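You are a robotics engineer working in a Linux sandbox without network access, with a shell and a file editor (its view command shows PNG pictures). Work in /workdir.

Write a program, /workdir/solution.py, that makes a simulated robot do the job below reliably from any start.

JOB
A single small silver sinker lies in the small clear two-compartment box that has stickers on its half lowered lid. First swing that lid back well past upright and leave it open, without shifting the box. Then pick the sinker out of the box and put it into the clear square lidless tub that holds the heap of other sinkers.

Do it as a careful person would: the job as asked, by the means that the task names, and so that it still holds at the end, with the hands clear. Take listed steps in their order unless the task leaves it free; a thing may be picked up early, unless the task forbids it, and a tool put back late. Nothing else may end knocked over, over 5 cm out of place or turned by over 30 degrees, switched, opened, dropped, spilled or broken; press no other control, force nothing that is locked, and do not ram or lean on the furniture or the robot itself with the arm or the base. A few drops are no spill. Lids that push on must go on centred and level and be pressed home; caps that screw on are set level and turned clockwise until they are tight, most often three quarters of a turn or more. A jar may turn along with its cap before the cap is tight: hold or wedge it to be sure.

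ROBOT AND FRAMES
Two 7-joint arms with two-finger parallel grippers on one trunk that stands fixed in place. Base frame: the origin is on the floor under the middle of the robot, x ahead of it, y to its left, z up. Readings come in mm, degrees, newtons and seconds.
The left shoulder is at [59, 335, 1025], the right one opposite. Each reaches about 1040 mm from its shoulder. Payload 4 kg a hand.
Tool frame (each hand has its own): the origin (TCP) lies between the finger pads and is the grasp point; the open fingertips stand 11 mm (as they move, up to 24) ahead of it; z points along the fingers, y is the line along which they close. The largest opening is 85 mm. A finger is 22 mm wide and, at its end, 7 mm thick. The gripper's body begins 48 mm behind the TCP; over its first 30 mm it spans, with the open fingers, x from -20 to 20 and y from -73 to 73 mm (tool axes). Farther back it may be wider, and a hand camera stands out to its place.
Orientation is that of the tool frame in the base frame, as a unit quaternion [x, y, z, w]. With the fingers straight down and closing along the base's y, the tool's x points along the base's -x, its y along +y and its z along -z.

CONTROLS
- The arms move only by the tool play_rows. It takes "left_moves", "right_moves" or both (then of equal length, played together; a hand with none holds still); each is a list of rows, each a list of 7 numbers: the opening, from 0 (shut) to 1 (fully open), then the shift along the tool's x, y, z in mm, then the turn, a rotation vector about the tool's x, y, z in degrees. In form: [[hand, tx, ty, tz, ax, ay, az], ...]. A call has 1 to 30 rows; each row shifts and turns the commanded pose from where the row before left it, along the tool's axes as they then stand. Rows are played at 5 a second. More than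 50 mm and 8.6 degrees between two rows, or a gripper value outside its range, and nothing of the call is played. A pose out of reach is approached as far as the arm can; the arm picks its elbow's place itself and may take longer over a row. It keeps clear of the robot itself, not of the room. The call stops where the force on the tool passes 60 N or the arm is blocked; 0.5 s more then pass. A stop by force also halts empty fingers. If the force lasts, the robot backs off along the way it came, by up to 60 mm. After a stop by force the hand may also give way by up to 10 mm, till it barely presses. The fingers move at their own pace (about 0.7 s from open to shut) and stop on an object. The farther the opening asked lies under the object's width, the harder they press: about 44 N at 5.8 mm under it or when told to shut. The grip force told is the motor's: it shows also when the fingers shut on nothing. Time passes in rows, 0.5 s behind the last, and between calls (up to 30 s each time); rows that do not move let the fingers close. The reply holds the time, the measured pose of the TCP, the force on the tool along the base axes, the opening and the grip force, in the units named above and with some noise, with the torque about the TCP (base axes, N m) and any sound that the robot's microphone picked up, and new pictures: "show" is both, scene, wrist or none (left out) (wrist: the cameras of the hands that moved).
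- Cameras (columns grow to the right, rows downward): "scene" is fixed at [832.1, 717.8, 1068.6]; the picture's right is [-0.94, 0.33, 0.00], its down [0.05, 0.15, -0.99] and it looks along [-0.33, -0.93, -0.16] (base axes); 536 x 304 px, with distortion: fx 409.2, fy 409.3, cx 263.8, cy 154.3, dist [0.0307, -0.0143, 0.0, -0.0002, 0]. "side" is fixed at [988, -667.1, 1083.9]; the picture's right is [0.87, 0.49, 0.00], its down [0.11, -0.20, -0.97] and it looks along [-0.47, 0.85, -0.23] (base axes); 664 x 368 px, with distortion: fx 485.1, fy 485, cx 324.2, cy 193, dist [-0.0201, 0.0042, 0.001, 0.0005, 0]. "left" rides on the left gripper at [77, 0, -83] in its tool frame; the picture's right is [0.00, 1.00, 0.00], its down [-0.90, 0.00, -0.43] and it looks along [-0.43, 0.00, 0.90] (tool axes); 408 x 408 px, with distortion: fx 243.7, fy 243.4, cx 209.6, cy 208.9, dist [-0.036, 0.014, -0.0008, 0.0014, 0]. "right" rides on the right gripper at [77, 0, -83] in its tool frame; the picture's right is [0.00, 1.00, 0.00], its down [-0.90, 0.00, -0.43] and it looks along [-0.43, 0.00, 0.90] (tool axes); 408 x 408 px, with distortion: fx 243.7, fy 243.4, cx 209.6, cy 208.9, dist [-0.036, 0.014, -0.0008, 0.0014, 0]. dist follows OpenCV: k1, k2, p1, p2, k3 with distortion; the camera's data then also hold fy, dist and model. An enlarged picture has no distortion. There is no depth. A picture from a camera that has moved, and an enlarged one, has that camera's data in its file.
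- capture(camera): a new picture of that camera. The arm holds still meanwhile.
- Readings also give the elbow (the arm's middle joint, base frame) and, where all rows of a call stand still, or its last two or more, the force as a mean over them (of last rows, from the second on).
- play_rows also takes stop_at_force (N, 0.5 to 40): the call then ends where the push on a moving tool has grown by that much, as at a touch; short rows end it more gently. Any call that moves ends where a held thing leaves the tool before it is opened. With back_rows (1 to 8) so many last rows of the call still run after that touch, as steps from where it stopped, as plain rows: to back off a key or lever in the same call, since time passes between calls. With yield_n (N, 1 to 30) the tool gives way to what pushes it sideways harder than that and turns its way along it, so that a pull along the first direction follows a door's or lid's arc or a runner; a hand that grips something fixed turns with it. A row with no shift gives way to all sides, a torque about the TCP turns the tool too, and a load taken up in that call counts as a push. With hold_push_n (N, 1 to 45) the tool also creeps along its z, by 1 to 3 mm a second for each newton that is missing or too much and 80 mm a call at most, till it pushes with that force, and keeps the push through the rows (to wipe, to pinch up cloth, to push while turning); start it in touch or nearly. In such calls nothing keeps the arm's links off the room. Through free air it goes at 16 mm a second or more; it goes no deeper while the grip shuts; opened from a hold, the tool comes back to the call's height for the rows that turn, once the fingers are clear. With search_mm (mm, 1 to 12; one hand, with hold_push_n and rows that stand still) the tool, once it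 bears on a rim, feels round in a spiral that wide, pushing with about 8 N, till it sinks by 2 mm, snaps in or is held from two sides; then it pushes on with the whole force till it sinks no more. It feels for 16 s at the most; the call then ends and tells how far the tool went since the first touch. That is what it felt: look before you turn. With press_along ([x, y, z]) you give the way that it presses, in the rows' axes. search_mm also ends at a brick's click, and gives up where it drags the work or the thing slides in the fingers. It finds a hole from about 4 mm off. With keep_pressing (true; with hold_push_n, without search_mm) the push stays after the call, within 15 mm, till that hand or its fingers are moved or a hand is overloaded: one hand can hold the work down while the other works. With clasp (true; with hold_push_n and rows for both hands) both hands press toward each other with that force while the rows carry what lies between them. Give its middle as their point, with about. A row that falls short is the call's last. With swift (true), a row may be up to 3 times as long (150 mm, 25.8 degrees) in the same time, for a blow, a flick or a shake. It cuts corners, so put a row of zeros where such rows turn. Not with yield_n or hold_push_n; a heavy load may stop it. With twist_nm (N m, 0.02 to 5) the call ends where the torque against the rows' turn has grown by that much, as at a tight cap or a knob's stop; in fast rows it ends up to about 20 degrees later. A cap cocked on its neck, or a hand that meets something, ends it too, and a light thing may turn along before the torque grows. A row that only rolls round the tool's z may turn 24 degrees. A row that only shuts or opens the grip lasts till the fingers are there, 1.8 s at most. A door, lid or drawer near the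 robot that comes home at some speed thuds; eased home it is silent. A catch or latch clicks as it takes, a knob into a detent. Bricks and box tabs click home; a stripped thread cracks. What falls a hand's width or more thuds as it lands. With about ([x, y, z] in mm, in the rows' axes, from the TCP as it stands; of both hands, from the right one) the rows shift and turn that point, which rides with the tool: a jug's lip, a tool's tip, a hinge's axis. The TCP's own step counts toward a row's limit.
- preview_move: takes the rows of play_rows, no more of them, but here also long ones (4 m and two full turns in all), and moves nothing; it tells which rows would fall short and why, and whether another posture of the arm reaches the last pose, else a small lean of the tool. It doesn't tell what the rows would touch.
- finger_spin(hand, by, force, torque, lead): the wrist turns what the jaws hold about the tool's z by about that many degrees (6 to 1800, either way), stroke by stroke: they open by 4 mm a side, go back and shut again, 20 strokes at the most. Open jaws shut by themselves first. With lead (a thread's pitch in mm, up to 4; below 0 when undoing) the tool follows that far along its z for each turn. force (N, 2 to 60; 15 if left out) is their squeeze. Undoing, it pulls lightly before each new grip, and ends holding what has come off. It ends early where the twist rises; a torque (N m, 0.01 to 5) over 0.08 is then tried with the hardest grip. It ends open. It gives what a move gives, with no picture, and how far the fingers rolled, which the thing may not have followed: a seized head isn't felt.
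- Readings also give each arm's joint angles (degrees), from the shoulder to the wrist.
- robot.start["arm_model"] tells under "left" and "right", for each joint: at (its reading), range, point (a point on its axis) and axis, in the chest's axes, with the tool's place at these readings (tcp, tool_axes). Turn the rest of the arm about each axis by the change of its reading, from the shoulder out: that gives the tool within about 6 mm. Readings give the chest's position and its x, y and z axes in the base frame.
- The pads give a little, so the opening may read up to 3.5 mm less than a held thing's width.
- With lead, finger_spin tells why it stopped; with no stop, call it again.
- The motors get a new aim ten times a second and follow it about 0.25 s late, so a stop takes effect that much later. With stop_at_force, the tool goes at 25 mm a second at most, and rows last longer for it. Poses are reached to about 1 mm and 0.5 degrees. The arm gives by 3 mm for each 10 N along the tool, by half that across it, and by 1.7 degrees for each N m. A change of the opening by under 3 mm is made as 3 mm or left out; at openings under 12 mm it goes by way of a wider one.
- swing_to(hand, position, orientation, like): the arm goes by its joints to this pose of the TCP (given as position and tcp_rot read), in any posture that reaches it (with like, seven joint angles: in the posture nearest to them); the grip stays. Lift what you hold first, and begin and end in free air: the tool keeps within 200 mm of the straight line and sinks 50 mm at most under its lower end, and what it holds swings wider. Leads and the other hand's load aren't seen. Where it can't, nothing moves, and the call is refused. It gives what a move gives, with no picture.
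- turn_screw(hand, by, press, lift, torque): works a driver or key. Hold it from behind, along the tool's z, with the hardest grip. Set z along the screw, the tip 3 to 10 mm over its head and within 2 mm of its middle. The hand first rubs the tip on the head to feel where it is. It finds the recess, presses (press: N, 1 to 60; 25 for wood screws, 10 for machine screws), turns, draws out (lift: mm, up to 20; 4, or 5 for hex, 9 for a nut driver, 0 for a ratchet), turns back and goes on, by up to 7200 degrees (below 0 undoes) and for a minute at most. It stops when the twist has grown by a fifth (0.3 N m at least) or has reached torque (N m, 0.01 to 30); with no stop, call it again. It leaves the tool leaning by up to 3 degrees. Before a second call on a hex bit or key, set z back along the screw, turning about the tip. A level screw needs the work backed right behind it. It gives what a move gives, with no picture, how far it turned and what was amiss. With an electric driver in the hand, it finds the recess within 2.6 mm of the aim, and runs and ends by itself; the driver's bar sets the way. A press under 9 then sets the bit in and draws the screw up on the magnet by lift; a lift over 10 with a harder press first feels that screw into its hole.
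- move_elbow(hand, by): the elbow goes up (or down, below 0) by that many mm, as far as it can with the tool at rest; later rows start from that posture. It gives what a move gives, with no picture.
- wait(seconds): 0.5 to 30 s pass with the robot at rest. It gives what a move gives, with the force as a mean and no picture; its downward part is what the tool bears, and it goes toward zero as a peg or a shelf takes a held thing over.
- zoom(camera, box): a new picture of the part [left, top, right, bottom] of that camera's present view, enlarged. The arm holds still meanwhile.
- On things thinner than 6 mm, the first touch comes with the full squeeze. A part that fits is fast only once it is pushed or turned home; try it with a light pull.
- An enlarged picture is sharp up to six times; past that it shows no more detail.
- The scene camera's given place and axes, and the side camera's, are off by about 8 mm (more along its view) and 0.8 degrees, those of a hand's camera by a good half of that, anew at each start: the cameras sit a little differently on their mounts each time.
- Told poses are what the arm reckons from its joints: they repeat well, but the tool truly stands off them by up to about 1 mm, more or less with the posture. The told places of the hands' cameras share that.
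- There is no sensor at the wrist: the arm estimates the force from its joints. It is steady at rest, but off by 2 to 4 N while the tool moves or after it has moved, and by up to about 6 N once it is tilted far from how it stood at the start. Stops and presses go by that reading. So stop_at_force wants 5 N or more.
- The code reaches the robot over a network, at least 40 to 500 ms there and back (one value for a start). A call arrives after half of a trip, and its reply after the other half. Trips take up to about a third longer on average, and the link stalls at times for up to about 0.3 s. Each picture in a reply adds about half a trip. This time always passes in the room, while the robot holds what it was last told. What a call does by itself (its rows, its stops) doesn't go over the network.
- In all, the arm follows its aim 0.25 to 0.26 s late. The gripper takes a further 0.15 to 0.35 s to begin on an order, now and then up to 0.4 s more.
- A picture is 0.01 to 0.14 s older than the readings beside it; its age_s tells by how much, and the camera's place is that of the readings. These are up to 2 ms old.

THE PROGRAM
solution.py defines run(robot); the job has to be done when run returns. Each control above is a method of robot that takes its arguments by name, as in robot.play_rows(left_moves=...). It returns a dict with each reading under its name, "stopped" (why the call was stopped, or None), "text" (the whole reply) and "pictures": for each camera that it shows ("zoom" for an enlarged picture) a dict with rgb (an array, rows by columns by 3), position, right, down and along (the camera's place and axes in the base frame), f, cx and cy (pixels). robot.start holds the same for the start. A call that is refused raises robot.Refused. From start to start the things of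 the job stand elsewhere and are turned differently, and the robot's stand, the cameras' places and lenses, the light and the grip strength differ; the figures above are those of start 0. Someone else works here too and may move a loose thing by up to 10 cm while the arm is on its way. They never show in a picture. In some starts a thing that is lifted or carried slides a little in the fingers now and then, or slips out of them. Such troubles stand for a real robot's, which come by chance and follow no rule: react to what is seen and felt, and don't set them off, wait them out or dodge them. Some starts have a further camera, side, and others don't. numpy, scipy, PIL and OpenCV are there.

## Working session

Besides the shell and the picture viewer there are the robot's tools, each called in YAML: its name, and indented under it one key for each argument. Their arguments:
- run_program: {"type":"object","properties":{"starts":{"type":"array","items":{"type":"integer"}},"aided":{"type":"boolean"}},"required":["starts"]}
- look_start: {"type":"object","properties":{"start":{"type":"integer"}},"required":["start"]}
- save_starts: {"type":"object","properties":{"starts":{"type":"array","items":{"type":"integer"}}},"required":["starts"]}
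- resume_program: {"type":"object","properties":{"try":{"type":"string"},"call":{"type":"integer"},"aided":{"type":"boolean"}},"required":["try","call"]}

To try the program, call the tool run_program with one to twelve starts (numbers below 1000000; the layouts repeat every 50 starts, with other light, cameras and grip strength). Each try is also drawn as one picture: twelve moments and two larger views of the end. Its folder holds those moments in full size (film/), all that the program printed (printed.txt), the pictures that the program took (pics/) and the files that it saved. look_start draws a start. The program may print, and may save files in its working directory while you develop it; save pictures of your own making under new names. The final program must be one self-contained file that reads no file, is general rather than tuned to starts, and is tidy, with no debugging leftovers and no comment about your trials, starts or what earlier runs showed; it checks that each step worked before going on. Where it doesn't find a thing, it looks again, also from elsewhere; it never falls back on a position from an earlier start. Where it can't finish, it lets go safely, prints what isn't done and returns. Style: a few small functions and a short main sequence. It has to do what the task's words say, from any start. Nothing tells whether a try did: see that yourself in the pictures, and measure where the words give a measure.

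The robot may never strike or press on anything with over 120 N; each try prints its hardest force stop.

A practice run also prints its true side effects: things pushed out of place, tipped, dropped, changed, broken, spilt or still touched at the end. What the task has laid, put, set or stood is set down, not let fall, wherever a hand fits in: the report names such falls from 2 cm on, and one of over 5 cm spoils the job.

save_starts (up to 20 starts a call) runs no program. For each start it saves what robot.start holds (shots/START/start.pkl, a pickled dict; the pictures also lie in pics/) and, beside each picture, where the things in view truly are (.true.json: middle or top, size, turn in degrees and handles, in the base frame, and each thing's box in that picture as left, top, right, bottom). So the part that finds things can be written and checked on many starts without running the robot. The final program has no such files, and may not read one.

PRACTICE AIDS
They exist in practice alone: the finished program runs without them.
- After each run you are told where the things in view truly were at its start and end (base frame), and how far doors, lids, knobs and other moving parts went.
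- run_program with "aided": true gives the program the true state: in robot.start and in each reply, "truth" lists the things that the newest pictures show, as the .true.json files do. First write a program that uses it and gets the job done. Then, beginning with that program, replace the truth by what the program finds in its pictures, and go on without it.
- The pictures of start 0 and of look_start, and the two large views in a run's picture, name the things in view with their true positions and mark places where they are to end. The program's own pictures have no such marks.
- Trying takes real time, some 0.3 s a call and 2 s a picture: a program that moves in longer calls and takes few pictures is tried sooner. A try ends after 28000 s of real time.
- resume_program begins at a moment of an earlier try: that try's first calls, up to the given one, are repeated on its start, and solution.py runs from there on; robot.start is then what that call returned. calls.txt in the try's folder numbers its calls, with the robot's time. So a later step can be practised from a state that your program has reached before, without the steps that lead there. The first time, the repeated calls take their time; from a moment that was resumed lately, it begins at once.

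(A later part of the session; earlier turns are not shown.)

```bash
cd /workdir; cat > summ.py <<'E'
import json,glob,pickle,numpy as np,os
for i in range(50):
    if not os.path.exists(f'shots/{i}'): continue
    s=pickle.load(open(f'shots/{i}/start.pkl','rb'))
    th={}
    for f in glob.glob(f'shots/{i}/pics/*.true.json'):
        for t in json.load(open(f))['things']:
            if t['name']!='sinker': th[t['name']]=t
    print(i,list(s['pictures']),'L',s['left_position'],'R',s['right_position'],s['chest position'])
    for n,t in th.items():
        print('    ',{k:v for k,v in t.items() if k not in('box','moves')})
E
python3 summ.py
```

```text
0 ['scene', 'right', 'left', 'side'] L [413.8, 200.3, 1084.0] R [436.0, -146.2, 1071.8] [0.1, -0.0, 1024.6]
     {'name': 'labelled sorting box lid', 'centre': [767.0, 70.0, 826.0], 'handles': [[732.0, 70.0, 857.0]], 'axis': [0.0, 1.0, 0.0], 'pivot': [796.0, 70.0, 790.0], 'now': 44.9, 'shut_open': [0.0, 182.0]}
     {'name': 'sinker tub', 'centre': [698.0, -131.0, 778.0], 'size': [123.0, 126.0, 37.0], 'yaw': -149.0, 'tilt': 0, 'foot_top_z': [760.0, 797.0]}
1 ['scene', 'right', 'left', 'side'] L [500.5, 211.7, 1058.8] R [516.0, -168.9, 1019.5] [-0.1, 0.0, 1024.8]
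     {'name': 'labelled sorting box lid', 'centre': [717.0, 120.0, 826.0], 'handles': [[682.0, 120.0, 857.0]], 'axis': [0.0, 1.0, 0.0], 'pivot': [746.0, 120.0, 790.0], 'now': 44.9, 'shut_open': [0.0, 182.0]}
     {'name': 'spare sinker', 'centre': [700.0, 87.0, 767.0], 'size': [14.0, 7.0, 7.0], 'yaw': -90.0, 'tilt': 0, 'foot_top_z': [763.0, 770.0]}
     {'name': 'sinker tub', 'centre': [679.0, -234.0, 778.0], 'size': [123.0, 126.0, 37.0], 'yaw': 12.0, 'tilt': 0, 'foot_top_z': [760.0, 797.0]}
2 ['scene', 'right', 'left', 'side'] L [456.7, 295.1, 1035.7] R [422.9, -181.7, 1067.7] [-0.1, -0.0, 1024.7]
     {'name': 'labelled sorting box lid', 'centre': [767.0, 120.0, 826.0], 'handles': [[732.0, 120.0, 857.0]], 'axis': [0.0, 1.0, 0.0], 'pivot': [796.0, 120.0, 790.0], 'now': 44.9, 'shut_open': [0.0, 182.0]}
     {'name': 'spare sinker', 'centre': [750.0, 87.0, 767.0], 'size': [14.0, 7.0, 7.0], 'yaw': -90.0, 'tilt': 0, 'foot_top_z': [763.0, 770.0]}
     {'name': 'sinker tub', 'centre': [679.0, -137.0, 778.0], 'size': [123.0, 126.0, 37.0], 'yaw': 140.0, 'tilt': 0, 'foot_top_z': [760.0, 797.0]}
3 ['scene', 'right', 'left', 'side'] L [420.2, 185.7, 1120.6] R [432.8, -154.0, 1083.2] [0.1, -0.1, 1025.0]
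     {'name': 'labelled sorting box lid', 'centre': [817.0, 20.0, 826.0], 'handles': [[782.0, 20.0, 857.0]], 'axis': [0.0, 1.0, 0.0], 'pivot': [846.0, 20.0, 790.0], 'now': 44.9, 'shut_open': [0.0, 182.0]}
     {'name': 'spare sinker', 'centre': [800.0, -13.0, 767.0], 'size': [14.0, 7.0, 7.0], 'yaw': -90.0, 'tilt': 0, 'foot_top_z': [763.0, 770.0]}
     {'name': 'sinker tub', 'centre': [821.0, -143.0, 778.0], 'size': [123.0, 126.0, 37.0], 'yaw': -169.0, 'tilt': 0, 'foot_top_z': [760.0, 797.0]}
4 ['scene', 'right', 'left', 'side'] L [515.6, 171.6, 1026.4] R [493.8, -227.0, 1067.2] [-0.0, 0.1, 1024.8]
     {'name': 'labelled sorting box lid', 'centre': [817.0, 70.0, 826.0], 'handles': [[782.0, 70.0, 857.0]], 'axis': [0.0, 1.0, 0.0], 'pivot': [846.0, 70.0, 790.0], 'now': 44.9, 'shut_open': [0.0, 182.0]}
     {'name': 'spare sinker', 'centre': [800.0, 37.0, 767.0], 'size': [14.0, 7.0, 7.0], 'yaw': -90.0, 'tilt': 0, 'foot_top_z': [763.0, 770.0]}
     {'name': 'sinker tub', 'centre': [705.0, -271.0, 778.0], 'size': [123.0, 126.0, 37.0], 'yaw': -163.0, 'tilt': 0, 'foot_top_z': [760.0, 797.0]}
5 ['scene', 'right', 'left', 'side'] L [475.9, 262.4, 1035.6] R [517.0, -167.6, 1031.5] [0.1, 0.0, 1024.9]
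     {'name': 'labelled sorting box lid', 'centre': [817.0, 70.0, 826.0], 'handles': [[782.0, 70.0, 857.0]], 'axis': [0.0, 1.0, 0.0], 'pivot': [846.0, 70.0, 790.0], 'now': 44.9, 'shut_open': [0.0, 182.0]}
     {'name': 'sinker tub', 'centre': [713.0, -207.0, 778.0], 'size': [123.0, 126.0, 37.0], 'yaw': -110.0, 'tilt': 0, 'foot_top_z': [760.0, 797.0]}
6 ['scene', 'right', 'left', 'side'] L [495.6, 222.9, 1037.4] R [478.8, -258.3, 1045.3] [-0.2, 0.1, 1024.8]
     {'name': 'labelled sorting box lid', 'centre': [767.0, 70.0, 826.0], 'handles': [[732.0, 70.0, 857.0]], 'axis': [0.0, 1.0, 0.0], 'pivot': [796.0, 70.0, 790.0], 'now': 44.9, 'shut_open': [0.0, 182.0]}
     {'name': 'spare sinker', 'centre': [750.0, 37.0, 767.0], 'size': [14.0, 7.0, 7.0], 'yaw': -90.0, 'tilt': 0, 'foot_top_z': [763.0, 770.0]}
     {'name': 'sinker tub', 'centre': [660.0, -324.0, 778.0], 'size': [123.0, 126.0, 37.0], 'yaw': -152.0, 'tilt': 0, 'foot_top_z': [760.0, 797.0]}
7 ['scene', 'right', 'left', 'side'] L [497.5, 217.9, 1021.2] R [419.1, -188.5, 1103.1] [0.1, 0.0, 1024.7]
     {'name': 'labelled sorting box lid', 'centre': [817.0, 70.0, 826.0], 'handles': [[782.0, 70.0, 857.0]], 'axis': [0.0, 1.0, 0.0], 'pivot': [846.0, 70.0, 790.0], 'now': 44.9, 'shut_open': [0.0, 182.0]}
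     {'name': 'spare sinker', 'centre': [800.0, 37.0, 767.0], 'size': [14.0, 7.0, 7.0], 'yaw': -90.0, 'tilt': 0, 'foot_top_z': [763.0, 770.0]}
     {'name': 'sinker tub', 'centre': [757.0, -93.0, 778.0], 'size': [123.0, 126.0, 37.0], 'yaw': 146.0, 'tilt': 0, 'foot_top_z': [760.0, 797.0]}
     {'name': 'labelled sorting box', 'centre': [799.0, 70.0, 775.0], 'size': [126.0, 90.0, 30.0], 'yaw': -90.0, 'tilt': 0, 'foot_top_z': [760.0, 790.0]}
8 ['scene', 'right', 'left', 'side'] L [467.2, 277.2, 1030.6] R [435.3, -148.0, 1069.7] [0.1, -0.1, 1024.7]
     {'name': 'labelled sorting box lid', 'centre': [717.0, 120.0, 826.0], 'handles': [[682.0, 120.0, 857.0]], 'axis': [0.0, 1.0, 0.0], 'pivot': [746.0, 120.0, 790.0], 'now': 44.9, 'shut_open': [0.0, 182.0]}
     {'name': 'sinker tub', 'centre': [686.0, -157.0, 778.0], 'size': [123.0, 126.0, 37.0], 'yaw': 16.0, 'tilt': 0, 'foot_top_z': [760.0, 797.0]}
     {'name': 'labelled sorting box', 'centre': [699.0, 120.0, 775.0], 'size': [126.0, 90.0, 30.0], 'yaw': -90.0, 'tilt': 0, 'foot_top_z': [760.0, 790.0]}
9 ['scene', 'right', 'left', 'side'] L [398.6, 229.1, 1106.0] R [521.8, -152.4, 1015.8] [-0.1, -0.2, 1024.9]
     {'name': 'labelled sorting box lid', 'centre': [817.0, 120.0, 826.0], 'handles': [[782.0, 120.0, 857.0]], 'axis': [0.0, 1.0, 0.0], 'pivot': [846.0, 120.0, 790.0], 'now': 44.9, 'shut_open': [0.0, 182.0]}
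     {'name': 'sinker tub', 'centre': [732.0, -82.0, 778.0], 'size': [123.0, 126.0, 37.0], 'yaw': 134.0, 'tilt': 0, 'foot_top_z': [760.0, 797.0]}
10 ['scene', 'right', 'left', 'side'] L [478.3, 258.4, 1068.0] R [441.4, -129.1, 1117.3] [0.0, -0.0, 1024.9]
     {'name': 'labelled sorting box lid', 'centre': [817.0, 120.0, 826.0], 'handles': [[782.0, 120.0, 857.0]], 'axis': [0.0, 1.0, 0.0], 'pivot': [846.0, 120.0, 790.0], 'now': 44.9, 'shut_open': [0.0, 182.0]}
     {'name': 'spare sinker', 'centre': [800.0, 87.0, 767.0], 'size': [14.0, 7.0, 7.0], 'yaw': -90.0, 'tilt': 0, 'foot_top_z': [763.0, 770.0]}
     {'name': 'sinker tub', 'centre': [721.0, -148.0, 778.0], 'size': [123.0, 126.0, 37.0], 'yaw': 173.0, 'tilt': 0, 'foot_top_z': [760.0, 797.0]}
11 ['scene', 'right', 'left', 'side'] L [408.4, 212.0, 1108.1] R [439.6, -133.6, 1045.8] [0.1, -0.0, 1025.0]
     {'name': 'labelled sorting box lid', 'centre': [817.0, 120.0, 826.0], 'handles': [[782.0, 120.0, 857.0]], 'axis': [0.0, 1.0, 0.0], 'pivot': [846.0, 120.0, 790.0], 'now': 44.9, 'shut_open': [0.0, 182.0]}
     {'name': 'sinker tub', 'centre': [789.0, -73.0, 778.0], 'size': [123.0, 126.0, 37.0], 'yaw': -3.0, 'tilt': 0, 'foot_top_z': [760.0, 797.0]}
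12 ['scene', 'right', 'left', 'side'] L [481.4, 251.8, 1016.8] R [500.0, -213.0, 1013.0] [0.1, 0.1, 1024.7]
     {'name': 'labelled sorting box lid', 'centre': [767.0, 70.0, 826.0], 'handles': [[732.0, 70.0, 857.0]], 'axis': [0.0, 1.0, 0.0], 'pivot': [796.0, 70.0, 790.0], 'now': 44.9, 'shut_open': [0.0, 182.0]}
     {'name': 'spare sinker', 'centre': [750.0, 37.0, 767.0], 'size': [14.0, 7.0, 7.0], 'yaw': -90.0, 'tilt': 0, 'foot_top_z': [763.0, 770.0]}
     {'name': 'sinker tub', 'centre': [706.0, -222.0, 778.0], 'size': [123.0, 126.0, 37.0], 'yaw': 91.0, 'tilt': 0, 'foot_top_z': [760.0, 797.0]}
13 ['scene', 'right', 'left', 'side'] L [516.4, 168.7, 1034.2] R [484.3, -246.6, 1056.0] [0.1, -0.1, 1024.8]
     {'name': 'labelled sorting box lid', 'centre': [767.0, 70.0, 826.0], 'handles': [[732.0, 70.0, 857.0]], 'axis': [0.0, 1.0, 0.0], 'pivot': [796.0, 70.0, 790.0], 'now': 44.9, 'shut_open': [0.0, 182.0]}
     {'name': 'spare sinker', 'centre': [750.0, 37.0, 767.0], 'size': [14.0, 7.0, 7.0], 'yaw': -90.0, 'tilt': 0, 'foot_top_z': [763.0, 770.0]}
     {'name': 'sinker tub', 'centre': [693.0, -263.0, 778.0], 'size': [123.0, 126.0, 37.0], 'yaw': 177.0, 'tilt': 0, 'foot_top_z': [760.0, 797.0]}
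14 ['scene', 'right', 'left', 'side'] L [432.8, 156.2, 1082.1] R [482.2, -250.8, 1057.7] [0.1, 0.1, 1024.8]
     {'name': 'labelled sorting box lid', 'centre': [767.0, 70.0, 826.0], 'handles': [[732.0, 70.0, 857.0]], 'axis': [0.0, 1.0, 0.0], 'pivot': [796.0, 70.0, 790.0], 'now': 44.9, 'shut_open': [0.0, 182.0]}
     {'name': 'spare sinker', 'centre': [750.0, 37.0, 767.0], 'size': [14.0, 7.0, 7.0], 'yaw': -90.0, 'tilt': 0, 'foot_top_z': [763.0, 770.0]}
     {'name': 'sinker tub', 'centre': [758.0, -172.0, 778.0], 'size': [123.0, 126.0, 37.0], 'yaw': 88.0, 'tilt': 0, 'foot_top_z': [760.0, 797.0]}
15 ['scene', 'right', 'left', 'side'] L [424.8, 176.6, 1121.9] R [501.2, -209.8, 1050.3] [0.1, -0.0, 1024.7]
     {'name': 'labelled sorting box lid', 'centre': [767.0, 70.0, 826.0], 'handles': [[732.0, 70.0, 857.0]], 'axis': [0.0, 1.0, 0.0], 'pivot': [796.0, 70.0, 790.0], 'now': 44.9, 'shut_open': [0.0, 182.0]}
     {'name': 'sinker tub', 'centre': [740.0, -143.0, 778.0], 'size': [123.0, 126.0, 37.0], 'yaw': 145.0, 'tilt': 0, 'foot_top_z': [760.0, 797.0]}
16 ['scene', 'right', 'left', 'side'] L [429.9, 161.6, 1076.8] R [432.3, -158.7, 1076.3] [-0.0, 0.0, 1024.9]
     {'name': 'labelled sorting box lid', 'centre': [717.0, 70.0, 826.0], 'handles': [[682.0, 70.0, 857.0]], 'axis': [0.0, 1.0, 0.0], 'pivot': [746.0, 70.0, 790.0], 'now': 44.9, 'shut_open': [0.0, 182.0]}
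     {'name': 'sinker tub', 'centre': [662.0, -119.0, 778.0], 'size': [123.0, 126.0, 37.0], 'yaw': 172.0, 'tilt': 0, 'foot_top_z': [760.0, 797.0]}
17 ['scene', 'right', 'left', 'side'] L [477.2, 260.5, 1063.9] R [434.3, -151.7, 1115.7] [-0.1, 0.1, 1024.8]
     {'name': 'labelled sorting box lid', 'centre': [767.0, 70.0, 826.0], 'handles': [[732.0, 70.0, 857.0]], 'axis': [0.0, 1.0, 0.0], 'pivot': [796.0, 70.0, 790.0], 'now': 44.9, 'shut_open': [0.0, 182.0]}
     {'name': 'sinker tub', 'centre': [765.0, -225.0, 778.0], 'size': [123.0, 126.0, 37.0], 'yaw': 161.0, 'tilt': 0, 'foot_top_z': [760.0, 797.0]}
     {'name': 'labelled sorting box', 'centre': [749.0, 70.0, 775.0], 'size': [126.0, 90.0, 30.0], 'yaw': -90.0, 'tilt': 0, 'foot_top_z': [760.0, 790.0]}
18 ['scene', 'right', 'left', 'side'] L [513.7, 176.7, 1034.1] R [473.1, -267.9, 1019.5] [0.0, 0.1, 1024.8]
     {'name': 'labelled sorting box lid', 'centre': [767.0, 20.0, 826.0], 'handles': [[732.0, 20.0, 857.0]], 'axis': [0.0, 1.0, 0.0], 'pivot': [796.0, 20.0, 790.0], 'now': 44.9, 'shut_open': [0.0, 182.0]}
     {'name': 'sinker tub', 'centre': [772.0, -295.0, 778.0], 'size': [123.0, 126.0, 37.0], 'yaw': -89.0, 'tilt': 0, 'foot_top_z': [760.0, 797.0]}
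19 ['scene', 'right', 'left', 'side'] L [427.7, 169.2, 1099.2] R [501.7, -207.6, 1057.4] [-0.0, -0.0, 1024.7]
     {'name': 'labelled sorting box lid', 'centre': [717.0, 70.0, 826.0], 'handles': [[682.0, 70.0, 857.0]], 'axis': [0.0, 1.0, 0.0], 'pivot': [746.0, 70.0, 790.0], 'now': 44.9, 'shut_open': [0.0, 182.0]}
     {'name': 'spare sinker', 'centre': [700.0, 37.0, 767.0], 'size': [14.0, 7.0, 7.0], 'yaw': -90.0, 'tilt': 0, 'foot_top_z': [763.0, 770.0]}
     {'name': 'sinker tub', 'centre': [669.0, -160.0, 778.0], 'size': [123.0, 126.0, 37.0], 'yaw': 158.0, 'tilt': 0, 'foot_top_z': [760.0, 797.0]}
20 ['scene', 'right', 'left', 'side'] L [495.7, 222.3, 1053.7] R [434.4, -149.9, 1096.7] [-0.1, 0.0, 1024.9]
     {'name': 'labelled sorting box lid', 'centre': [817.0, 70.0, 826.0], 'handles': [[782.0, 70.0, 857.0]], 'axis': [0.0, 1.0, 0.0], 'pivot': [846.0, 70.0, 790.0], 'now': 44.9, 'shut_open': [0.0, 182.0]}
     {'name': 'sinker tub', 'centre': [797.0, -138.0, 778.0], 'size': [123.0, 126.0, 37.0], 'yaw': -28.0, 'tilt': 0, 'foot_top_z': [760.0, 797.0]}
     {'name': 'labelled sorting box', 'centre': [799.0, 70.0, 775.0], 'size': [126.0, 90.0, 30.0], 'yaw': -90.0, 'tilt': 0, 'foot_top_z': [760.0, 790.0]}
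21 ['scene', 'right', 'left', 'side'] L [412.9, 202.5, 1108.3] R [410.4, -206.1, 1107.1] [0.2, 0.0, 1024.9]
     {'name': 'labelled sorting box lid', 'centre': [817.0, 70.0, 826.0], 'handles': [[782.0, 70.0, 857.0]], 'axis': [0.0, 1.0, 0.0], 'pivot': [846.0, 70.0, 790.0], 'now': 44.9, 'shut_open': [0.0, 182.0]}
     {'name': 'spare sinker', 'centre': [800.0, 37.0, 767.0], 'size': [14.0, 7.0, 7.0], 'yaw': -90.0, 'tilt': 0, 'foot_top_z': [763.0, 770.0]}
     {'name': 'sinker tub', 'centre': [800.0, -155.0, 778.0], 'size': [123.0, 126.0, 37.0], 'yaw': 102.0, 'tilt': 0, 'foot_top_z': [760.0, 797.0]}
22 ['scene', 'right', 'left', 'side'] L [513.2, 348.6, 1032.9] R [431.1, -160.2, 1072.8] [-0.0, 0.0, 1024.9]
     {'name': 'labelled sorting box lid', 'centre': [767.0, 120.0, 826.0], 'handles': [[732.0, 120.0, 857.0]], 'axis': [0.0, 1.0, 0.0], 'pivot': [796.0, 120.0, 790.0], 'now': 44.9, 'shut_open': [0.0, 182.0]}
     {'name': 'spare sinker', 'centre': [750.0, 87.0, 767.0], 'size': [14.0, 7.0, 7.0], 'yaw': -90.0, 'tilt': 0, 'foot_top_z': [763.0, 770.0]}
     {'name': 'sinker tub', 'centre': [658.0, -78.0, 778.0], 'size': [123.0, 126.0, 37.0], 'yaw': -33.0, 'tilt': 0, 'foot_top_z': [760.0, 797.0]}
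23 ['scene', 'right', 'left', 'side'] L [498.6, 215.0, 1041.3] R [516.2, -169.9, 1018.6] [-0.1, -0.0, 1024.9]
     {'name': 'labelled sorting box lid', 'centre': [767.0, 120.0, 826.0], 'handles': [[732.0, 120.0, 857.0]], 'axis': [0.0, 1.0, 0.0], 'pivot': [796.0, 120.0, 790.0], 'now': 44.9, 'shut_open': [0.0, 182.0]}
     {'name': 'spare sinker', 'centre': [750.0, 87.0, 767.0], 'size': [14.0, 7.0, 7.0], 'yaw': -90.0, 'tilt': 0, 'foot_top_z': [763.0, 770.0]}
     {'name': 'sinker tub', 'centre': [661.0, -245.0, 778.0], 'size': [123.0, 126.0, 37.0], 'yaw': -12.0, 'tilt': 0, 'foot_top_z': [760.0, 797.0]}
24 ['scene', 'right', 'left', 'side'] L [486.0, 242.6, 1055.6] R [407.6, -212.1, 1116.8] [-0.1, -0.1, 1024.6]
     {'name': 'labelled sorting box lid', 'centre': [767.0, 70.0, 826.0], 'handles': [[732.0, 70.0, 857.0]], 'axis': [0.0, 1.0, 0.0], 'pivot': [796.0, 70.0, 790.0], 'now': 44.9, 'shut_open': [0.0, 182.0]}
     {'name': 'sinker tub', 'centre': [734.0, -236.0, 778.0], 'size': [123.0, 126.0, 37.0], 'yaw': -52.0, 'tilt': 0, 'foot_top_z': [760.0, 797.0]}
     {'name': 'labelled sorting box', 'centre': [749.0, 70.0, 775.0], 'size': [126.0, 90.0, 30.0], 'yaw': -90.0, 'tilt': 0, 'foot_top_z': [760.0, 790.0]}
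25 ['scene', 'right', 'left', 'side'] L [523.0, 241.1, 1034.4] R [410.7, -207.0, 1102.6] [0.1, 0.0, 1024.7]
     {'name': 'labelled sorting box lid', 'centre': [767.0, 70.0, 826.0], 'handles': [[732.0, 70.0, 857.0]], 'axis': [0.0, 1.0, 0.0], 'pivot': [796.0, 70.0, 790.0], 'now': 44.9, 'shut_open': [0.0, 182.0]}
     {'name': 'sinker tub', 'centre': [763.0, -150.0, 778.0], 'size': [123.0, 126.0, 37.0], 'yaw': -75.0, 'tilt': 0, 'foot_top_z': [760.0, 797.0]}
     {'name': 'labelled sorting box', 'centre': [749.0, 70.0, 775.0], 'size': [126.0, 90.0, 30.0], 'yaw': -90.0, 'tilt': 0, 'foot_top_z': [760.0, 790.0]}
26 ['scene', 'right', 'left', 'side'] L [492.8, 227.6, 1012.4] R [436.1, -146.9, 1086.1] [-0.0, -0.1, 1024.8]
     {'name': 'labelled sorting box lid', 'centre': [767.0, 120.0, 826.0], 'handles': [[732.0, 120.0, 857.0]], 'axis': [0.0, 1.0, 0.0], 'pivot': [796.0, 120.0, 790.0], 'now': 44.9, 'shut_open': [0.0, 182.0]}
     {'name': 'spare sinker', 'centre': [750.0, 87.0, 767.0], 'size': [14.0, 7.0, 7.0], 'yaw': -90.0, 'tilt': 0, 'foot_top_z': [763.0, 770.0]}
     {'name': 'sinker tub', 'centre': [738.0, -251.0, 778.0], 'size': [123.0, 126.0, 37.0], 'yaw': -168.0, 'tilt': 0, 'foot_top_z': [760.0, 797.0]}
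     {'name': 'labelled sorting box', 'centre': [749.0, 120.0, 775.0], 'size': [126.0, 90.0, 30.0], 'yaw': -90.0, 'tilt': 0, 'foot_top_z': [760.0, 790.0]}
27 ['scene', 'right', 'left', 'side'] L [508.6, 191.7, 1050.2] R [418.8, -190.3, 1071.4] [-0.1, 0.3, 1024.8]
     {'name': 'labelled sorting box lid', 'centre': [767.0, 70.0, 826.0], 'handles': [[732.0, 70.0, 857.0]], 'axis': [0.0, 1.0, 0.0], 'pivot': [796.0, 70.0, 790.0], 'now': 44.9, 'shut_open': [0.0, 182.0]}
     {'name': 'spare sinker', 'centre': [750.0, 37.0, 767.0], 'size': [14.0, 7.0, 7.0], 'yaw': -90.0, 'tilt': 0, 'foot_top_z': [763.0, 770.0]}
     {'name': 'sinker tub', 'centre': [647.0, -261.0, 778.0], 'size': [123.0, 126.0, 37.0], 'yaw': -106.0, 'tilt': 0, 'foot_top_z': [760.0, 797.0]}
28 ['scene', 'right', 'left', 'side'] L [447.7, 104.8, 1062.4] R [470.3, -272.0, 1015.1] [0.0, -0.0, 1024.9]
     {'name': 'labelled sorting box lid', 'centre': [767.0, 20.0, 826.0], 'handles': [[732.0, 20.0, 857.0]], 'axis': [0.0, 1.0, 0.0], 'pivot': [796.0, 20.0, 790.0], 'now': 44.9, 'shut_open': [0.0, 182.0]}
     {'name': 'spare sinker', 'centre': [750.0, -13.0, 767.0], 'size': [14.0, 7.0, 7.0], 'yaw': -90.0, 'tilt': 0, 'foot_top_z': [763.0, 770.0]}
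     {'name': 'sinker tub', 'centre': [658.0, -346.0, 778.0], 'size': [123.0, 126.0, 37.0], 'yaw': 159.0, 'tilt': 0, 'foot_top_z': [760.0, 797.0]}
29 ['scene', 'right', 'left', 'side'] L [415.4, 199.5, 1120.9] R [425.5, -174.0, 1094.2] [-0.0, 0.0, 1024.8]
     {'name': 'labelled sorting box lid', 'centre': [767.0, 120.0, 826.0], 'handles': [[732.0, 120.0, 857.0]], 'axis': [0.0, 1.0, 0.0], 'pivot': [796.0, 120.0, 790.0], 'now': 44.9, 'shut_open': [0.0, 182.0]}
     {'name': 'sinker tub', 'centre': [722.0, -158.0, 778.0], 'size': [123.0, 126.0, 37.0], 'yaw': 77.0, 'tilt': 0, 'foot_top_z': [760.0, 797.0]}
30 ['scene', 'right', 'left', 'side'] L [415.7, 197.0, 1105.6] R [433.3, -154.4, 1063.5] [-0.0, 0.0, 1024.8]
     {'name': 'labelled sorting box lid', 'centre': [767.0, 70.0, 826.0], 'handles': [[732.0, 70.0, 857.0]], 'axis': [0.0, 1.0, 0.0], 'pivot': [796.0, 70.0, 790.0], 'now': 44.9, 'shut_open': [0.0, 182.0]}
     {'name': 'sinker tub', 'centre': [727.0, -77.0, 778.0], 'size': [123.0, 126.0, 37.0], 'yaw': 5.0, 'tilt': 0, 'foot_top_z': [760.0, 797.0]}
31 ['scene', 'right', 'left', 'side'] L [479.4, 256.8, 1060.0] R [501.3, -209.7, 1027.8] [0.2, 0.1, 1024.8]
     {'name': 'labelled sorting box lid', 'centre': [717.0, 70.0, 826.0], 'handles': [[682.0, 70.0, 857.0]], 'axis': [0.0, 1.0, 0.0], 'pivot': [746.0, 70.0, 790.0], 'now': 44.9, 'shut_open': [0.0, 182.0]}
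     {'name': 'spare sinker', 'centre': [700.0, 37.0, 767.0], 'size': [14.0, 7.0, 7.0], 'yaw': -90.0, 'tilt': 0, 'foot_top_z': [763.0, 770.0]}
     {'name': 'sinker tub', 'centre': [668.0, -129.0, 778.0], 'size': [123.0, 126.0, 37.0], 'yaw': -166.0, 'tilt': 0, 'foot_top_z': [760.0, 797.0]}
32 ['scene', 'right', 'left', 'side'] L [518.8, 352.4, 1070.3] R [519.9, -156.5, 1015.7] [-0.1, 0.1, 1024.8]
     {'name': 'labelled sorting box lid', 'centre': [767.0, 120.0, 826.0], 'handles': [[732.0, 120.0, 857.0]], 'axis': [0.0, 1.0, 0.0], 'pivot': [796.0, 120.0, 790.0], 'now': 44.9, 'shut_open': [0.0, 182.0]}
     {'name': 'spare sinker', 'centre': [750.0, 87.0, 767.0], 'size': [14.0, 7.0, 7.0], 'yaw': -90.0, 'tilt': 0, 'foot_top_z': [763.0, 770.0]}
     {'name': 'sinker tub', 'centre': [714.0, -53.0, 778.0], 'size': [123.0, 126.0, 37.0], 'yaw': -124.0, 'tilt': 0, 'foot_top_z': [760.0, 797.0]}
33 ['scene', 'right', 'left', 'side'] L [439.8, 134.4, 1080.6] R [412.1, -203.7, 1121.3] [-0.1, -0.1, 1024.8]
     {'name': 'labelled sorting box lid', 'centre': [717.0, 20.0, 826.0], 'handles': [[682.0, 20.0, 857.0]], 'axis': [0.0, 1.0, 0.0], 'pivot': [746.0, 20.0, 790.0], 'now': 44.9, 'shut_open': [0.0, 182.0]}
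     {'name': 'spare sinker', 'centre': [700.0, -13.0, 767.0], 'size': [14.0, 7.0, 7.0], 'yaw': -90.0, 'tilt': 0, 'foot_top_z': [763.0, 770.0]}
     {'name': 'sinker tub', 'centre': [588.0, -255.0, 778.0], 'size': [123.0, 126.0, 37.0], 'yaw': 0.0, 'tilt': 0, 'foot_top_z': [760.0, 797.0]}
34 ['scene', 'right', 'left', 'side'] L [422.9, 183.0, 1092.1] R [497.8, -218.4, 1015.6] [0.1, 0.0, 1024.6]
     {'name': 'labelled sorting box lid', 'centre': [817.0, 120.0, 826.0], 'handles': [[782.0, 120.0, 857.0]], 'axis': [0.0, 1.0, 0.0], 'pivot': [846.0, 120.0, 790.0], 'now': 44.9, 'shut_open': [0.0, 182.0]}
     {'name': 'spare sinker', 'centre': [800.0, 87.0, 767.0], 'size': [14.0, 7.0, 7.0], 'yaw': -90.0, 'tilt': 0, 'foot_top_z': [763.0, 770.0]}
     {'name': 'sinker tub', 'centre': [771.0, -287.0, 778.0], 'size': [123.0, 126.0, 37.0], 'yaw': 72.0, 'tilt': 0, 'foot_top_z': [760.0, 797.0]}
```

```bash
cd /workdir; cat > mont.py <<'E'
import cv2,sys,numpy as np
def mont(files,cols,out,scale=1.0,crop=None,labels=None):
    ims=[]
    for k,f in enumerate(files):
        im=cv2.imread(f) if isinstance(f,str) else f
        if crop: im=im[crop[1]:crop[3],crop[0]:crop[2]]
        im=cv2.resize(im,None,fx=scale,fy=scale,interpolation=cv2.INTER_CUBIC if scale>1 else cv2.INTER_AREA)
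        if labels: cv2.putText(im,str(labels[k]),(4,16),cv2.FONT_HERSHEY_SIMPLEX,0.55,(0,255,255),1,cv2.LINE_AA)
        ims.append(im)
    h=max(i.shape[0] for i in ims);w=max(i.shape[1] for i in ims)
    rows=(len(ims)+cols-1)//cols
    M=np.zeros((h*rows,w*cols,3),np.uint8)
    for k,i in enumerate(ims):
        M[(k//cols)*h:(k//cols)*h+i.shape[0],(k%cols)*w:(k%cols)*w+i.shape[1]]=i
    cv2.imwrite(out,M)
E
mkdir -p v; python3 -c "
from mont import *
mont([f'shots/{i}/pics/000_side.png' for i in range(9)],3,'v/a.png',0.8,labels=list(range(9)))
mont([f'shots/{i}/pics/000_scene.png' for i in range(9)],3,'v/b.png',0.9,labels=list(range(9)))
mont([f'shots/{i}/pics/000_left.png' for i in range(8)],4,'v/c.png',1,labels=list(range(9)))
"
```

```text
(no output)
```

View /workdir/v/a.png

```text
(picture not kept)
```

View /workdir/v/b.png

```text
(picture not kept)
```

View /workdir/v/c.png

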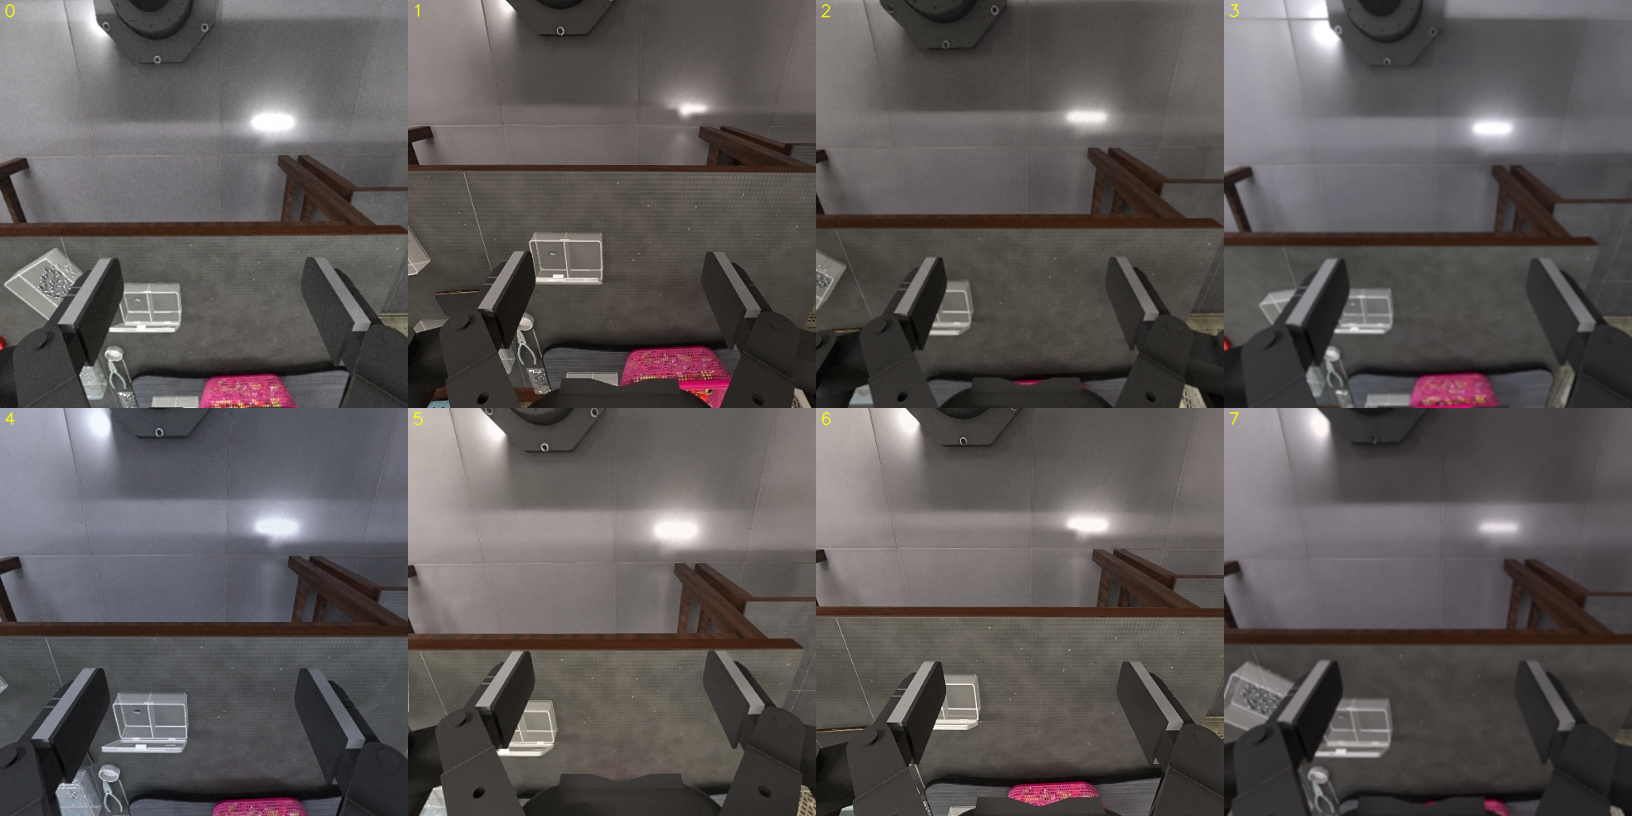

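```bash
cd /workdir; cat > solution.py <<'E'
import numpy as np, pickle, cv2
from scipy.spatial.transform import Rotation as Rot

def down(yaw=0., pitch=0.):
    return Rot.from_euler('z', yaw, degrees=True) * Rot.from_euler('y', pitch, degrees=True) * Rot.from_quat([0,1,0,0])

class Arm:
    def __init__(s, robot, side):
        s.robot, s.side, s.grip = robot, side, 1.0
        s.read(robot.start)
    def read(s, r):
        s.last = r
        s.p = np.array(r[s.side+'_position'], float); s.R = Rot.from_quat(r[s.side+'_tcp_rot'])
    def move(s, p, R=None, grip=None, step=40., **kw):
        R = s.R if R is None else R
        if grip is not None: s.grip = grip
        p = np.array(p, float)
        rv = (s.R.inv()*R).as_rotvec()
        n = int(max(1, np.ceil(np.linalg.norm(p-s.p)/step), np.ceil(np.degrees(np.linalg.norm(rv))/8)))
        rows = []
        for k in range(n):
            Rk = s.R*Rot.from_rotvec(rv*k/n)
            rows.append([s.grip, *map(float,Rk.inv().apply((p-s.p)/n)), *map(float,np.degrees(rv)/n)])
        for i in range(0, n, 30):
            r = s.robot.play_rows(**{s.side+'_moves': rows[i:i+30]}, **kw)
        s.read(r)
        print(s.side, 'err', np.round(s.p-p,1), np.round(np.degrees((s.R.inv()*R).magnitude()),2), r['stopped'], r['time'], r[s.side+'_joint angles'], r[s.side+'_contact_force'])
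        return r

def run(robot):
    T = {t['name']: t for t in robot.start['truth']}
    piv = np.array(T['labelled sorting box lid']['pivot']); tub = np.array(T['sinker tub']['centre'])
    L, Rr = Arm(robot,'left'), Arm(robot,'right')
    c = piv + [-47,0,-15]
    out = []
    def shot(a, box=None):
        r = robot.capture(camera=a.side) if box is None else robot.zoom(camera=a.side, box=box)
        out.append(r); print(r['text'][-300:], {k:{kk:(vv if kk!='rgb' else vv.shape) for kk,vv in v.items()} for k,v in r['pictures'].items()})
    L.move(c+[-80,0,220], down()); shot(L); shot(L,[102,60,306,264])
    L.move(c+[-60,0,110], down()); shot(L); shot(L,[102,60,306,264])
    L.move(c+[0,100,160], down(-90)); shot(L); shot(L,[102,60,306,264])
    L.move(c+[-150,150,250], down())
    Rr.move(tub+[-30,0,150], down()); shot(Rr); shot(Rr,[102,60,306,264])
    for cam in ('scene','side'):
        p = robot.start['pictures'][cam]; d = c+[20,0,25]-p['position']
        u = p['cx']+p['f']*d@p['right']/(d@p['along']); v = p['cy']+p['f']*d@p['down']/(d@p['along'])
        H,W = p['rgb'].shape[:2]
        b=[int(max(0,u-55)),int(max(0,v-55)),int(min(W,u+55)),int(min(H,v+55))]
        out.append(robot.zoom(camera=cam, box=b))
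    pickle.dump(out, open('out.pkl','wb'))
E
```

```text
(no output)
```

run_program:
  starts: [1]
  aided: true

```text
start 1: the program ran to its end; ended at 12 s after 15 calls; force stops 0; side effects: none; picture: runs/003_start1/film.png
truly, at the start (base frame, mm): labelled sorting box lid middle [717.0, 120.0, 826.0], turned to 44.9 degrees (shut 0.0, open 182.0); spare sinker middle [700.0, 87.0, 767.0], turned -90.0 degrees; sinker tub middle [679.0, -234.0, 778.0], turned 12.0 degrees; sinker middle [631.0, -220.0, 767.0], turned -100.0 degrees; sinker middle [640.0, -207.0, 767.0], turned -116.0 degrees; sinker middle [652.0, -193.0, 767.0], turned 51.0 degrees; sinker middle [635.0, -239.0, 767.0], turned -112.0 degrees; sinker middle [649.0, -215.0, 767.0], turned -93.0 degrees; sinker middle [644.0, -229.0, 767.0], turned -28.0 degrees; sinker middle [663.0, -193.0, 767.0], turned 82.0 degrees; sinker middle [645.0, -243.0, 767.0], turned -159.0 degrees; sinker middle [663.0, -211.0, 767.0], turned 24.0 degrees; sinker middle [648.0, -252.0, 767.0], turned -166.0 degrees; sinker middle [658.0, -239.0, 767.0], turned -47.0 degrees; sinker middle [665.0, -228.0, 767.0], turned -87.0 degrees; sinker middle [675.0, -189.0, 767.0], turned 0.0 degrees
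truly, at the end (base frame, mm): labelled sorting box lid middle [717.0, 120.0, 826.0], turned to 44.9 degrees (shut 0.0, open 182.0); spare sinker middle [700.0, 87.0, 767.0], turned -90.0 degrees; sinker tub middle [679.0, -234.0, 778.0], turned 12.0 degrees; sinker middle [644.0, -229.0, 767.0], turned -28.0 degrees; sinker middle [658.0, -239.0, 767.0], turned -47.0 degrees; sinker middle [645.0, -243.0, 767.0], turned -159.0 degrees; sinker middle [635.0, -239.0, 767.0], turned -112.0 degrees; sinker middle [665.0, -228.0, 767.0], turned -87.0 degrees; sinker middle [648.0, -252.0, 767.0], turned -166.0 degrees; sinker middle [649.0, -215.0, 767.0], turned -93.0 degrees; sinker middle [631.0, -220.0, 767.0], turned -100.0 degrees; sinker middle [663.0, -211.0, 767.0], turned 24.0 degrees; sinker middle [670.0, -252.0, 767.0], turned 133.0 degrees; sinker middle [640.0, -207.0, 767.0], turned -116.0 degrees; sinker middle [678.0, -239.0, 767.0], turned -78.0 degrees; sinker middle [672.0, -215.0, 767.0], turned -151.0 degrees
truly, parts that move: labelled sorting box lid turns from 0 (shut) to 182 (open) degrees: 44.9 at the start, 44.9 to 44.9 on the way, 44.9 at the end
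8, 3)}}
left err [ 0.6 -1.1  0.6] 0.11 None 3.5 [2.6, 56.4, -44.0, 58.6, 36.4, 77.1, 140.0] [-2.8, -1.0, 0.2]
taken {'left': {'position': array([563. , 118.8, 967. ]), 'right': array([-1.5e-03,  1.0e+00, -8.0e-04]), 'down': array([0.9022, 0.0017, 0.4311]), 'along': array([ 4.311e-01, -1.000e-04, -9.022e-01]), 'f': 243.7, 'cx': 209.6, 'cy': 208.9, 'fy': 243.4, 'dist': array([-0.036 ,  0.014 , -0.0008,  0.0014,  0.    ]), 'model': 'radial', 'age_s': 0.051, 'rgb': (408, 408, 3)}}
1.97 times; it has an f, cx and cy of its own {'zoom': {'position': array([562.9, 118.7, 967.1]), 'right': array([-0.0013,  1.    , -0.001 ]), 'down': array([0.9021, 0.0016, 0.4314]), 'along': array([ 4.314e-01, -4.000e-04, -9.021e-01]), 'f': 479.7, 'cx': 215.9, 'cy': 298.2, 'age_s': 0.051, 'rgb': (408, 408, 3)}}
left err [-31.2 -52.  -27. ] 47.44 None 6.5 [-6.9, 76.0, -97.7, 52.3, 83.3, 104.3, 175.5] [-2.1, -1.0, -0.4]
taken {'left': {'position': array([611.3, 219.6, 990. ]), 'right': array([ 6.762e-01,  7.368e-01, -3.000e-04]), 'down': array([ 0.664 , -0.6093,  0.4334]), 'along': array([ 0.3192, -0.2932, -0.9012]), 'f': 243.7, 'cx': 209.6, 'cy': 208.9, 'fy': 243.4, 'dist': array([-0.036 ,  0.014 , -0.0008,  0.0014,  0.    ]), 'model': 'radial', 'age_s': 0.037, 'rgb': (408, 408, 3)}}
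1.97 times; it has an f, cx and cy of its own {'zoom': {'position': array([611.2, 219.5, 990. ]), 'right': array([6.762e-01, 7.368e-01, 1.000e-04]), 'down': array([ 0.6641, -0.6096,  0.433 ]), 'along': array([ 0.3191, -0.2927, -0.9014]), 'f': 479.7, 'cx': 215.9, 'cy': 298.2, 'age_s': 0.031, 'rgb': (408, 408, 3)}}
left err [-0.1 -0.5 -0.4] 0.38 None 9.1 [-28.9, 55.9, -93.8, 74.8, 57.8, 101.7, 129.7] [-1.8, -0.7, -1.4]
right err [-0.1 -0.4 -0.4] 0.23 None 10.8 [-6.4, 49.5, -36.4, 60.4, 27.4, 77.9, 154.6] [-1.8, 0.2, 1.0]
taken {'right': {'position': array([ 571.7, -233.5, 1010. ]), 'right': array([-1.1e-03,  1.0e+00, -7.0e-04]), 'down': array([0.9028, 0.0013, 0.43  ]), 'along': array([ 4.300e-01, -2.000e-04, -9.028e-01]), 'f': 243.7, 'cx': 209.6, 'cy': 208.9, 'fy': 243.4, 'dist': array([-0.036 ,  0.014 , -0.0008,  0.0014,  0.    ]), 'model': 'radial', 'age_s': 0.026, 'rgb': (408, 408, 3)}}
1.97 times; it has an f, cx and cy of its own {'zoom': {'position': array([ 571.5, -233.2, 1010.2]), 'right': array([-1.2e-03,  1.0e+00, -9.0e-04]), 'down': array([0.9022, 0.0015, 0.4312]), 'along': array([ 4.313e-01, -3.000e-04, -9.022e-01]), 'f': 479.7, 'cx': 215.9, 'cy': 298.2, 'age_s': 0.029, 'rgb': (408, 408, 3)}}
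```

```bash
cd /workdir; ls -R runs/003_start1; cat runs/003_start1/calls.txt | cut -c1-200; grep err runs/003_start1/printed.txt; python3 -c "
from mont import *
import glob
f=sorted(glob.glob('runs/003_start1/pics/*.png'))
print(f)
f=[x for x in f if not x.split('/')[-1].startswith('000')]
mont(f,4,'v/a.png',1,labels=[x.split('/')[-1] for x in f])
"
```

```text
runs/003_start1:
calls.txt
film
film.png
out.pkl
pics
printed.txt
solution.py

runs/003_start1/film:
00_0s.png
01_0s.png
02_7s.png
03_7s.png
04_7s.png
05_7s.png
06_12s.png
07_12s.png
08_12s.png
09_12s.png
10_12s.png
11_12s.png

runs/003_start1/pics:
000_left.json
000_left.png
000_right.json
000_right.png
000_scene.json
000_scene.png
000_side.json
000_side.png
002_left.json
002_left.png
003_zoom.json
003_zoom.png
005_left.json
005_left.png
006_zoom.json
006_zoom.png
009_left.json
009_left.png
010_zoom.json
010_zoom.png
013_right.json
013_right.png
014_zoom.json
014_zoom.png
015_zoom.json
015_zoom.png
016_zoom.json
016_zoom.png
1 1.6 s play_rows
2 1.8 s capture
3 2.1 s zoom
4 3.5 s play_rows
5 3.7 s capture
6 4.0 s zoom
7 6.5 s play_rows
8 6.7 s capture
9 7.0 s zoom
10 9.1 s play_rows
11 10.8 s play_rows
12 11.0 s capture
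13 11.3 s zoom
14 11.5 s zoom
15 11.8 s zoom
left err [-0.2  0.4  0. ] 0.16 None 1.6 [3.3, 49.3, -46.8, 51.8, 33.5, 89.8, 141.7] [-1.7, -2.2, 1.8]
left err [ 0.6 -1.1  0.6] 0.11 None 3.5 [2.6, 56.4, -44.0, 58.6, 36.4, 77.1, 140.0] [-2.8, -1.0, 0.2]
left err [-31.2 -52.  -27. ] 47.44 None 6.5 [-6.9, 76.0, -97.7, 52.3, 83.3, 104.3, 175.5] [-2.1, -1.0, -0.4]
left err [-0.1 -0.5 -0.4] 0.38 None 9.1 [-28.9, 55.9, -93.8, 74.8, 57.8, 101.7, 129.7] [-1.8, -0.7, -1.4]
right err [-0.1 -0.4 -0.4] 0.23 None 10.8 [-6.4, 49.5, -36.4, 60.4, 27.4, 77.9, 154.6] [-1.8, 0.2, 1.0]
['runs/003_start1/pics/000_left.png', 'runs/003_start1/pics/000_right.png', 'runs/003_start1/pics/000_scene.png', 'runs/003_start1/pics/000_side.png', 'runs/003_start1/pics/002_left.png', 'runs/003_start1/pics/003_zoom.png', 'runs/003_start1/pics/005_left.png', 'runs/003_start1/pics/006_zoom.png', 'runs/003_start1/pics/009_left.png', 'runs/003_start1/pics/010_zoom.png', 'runs/003_start1/pics/013_right.png', 'runs/003_start1/pics/014_zoom.png', 'runs/003_start1/pics/015_zoom.png', 'runs/003_start1/pics/016_zoom.png']
```

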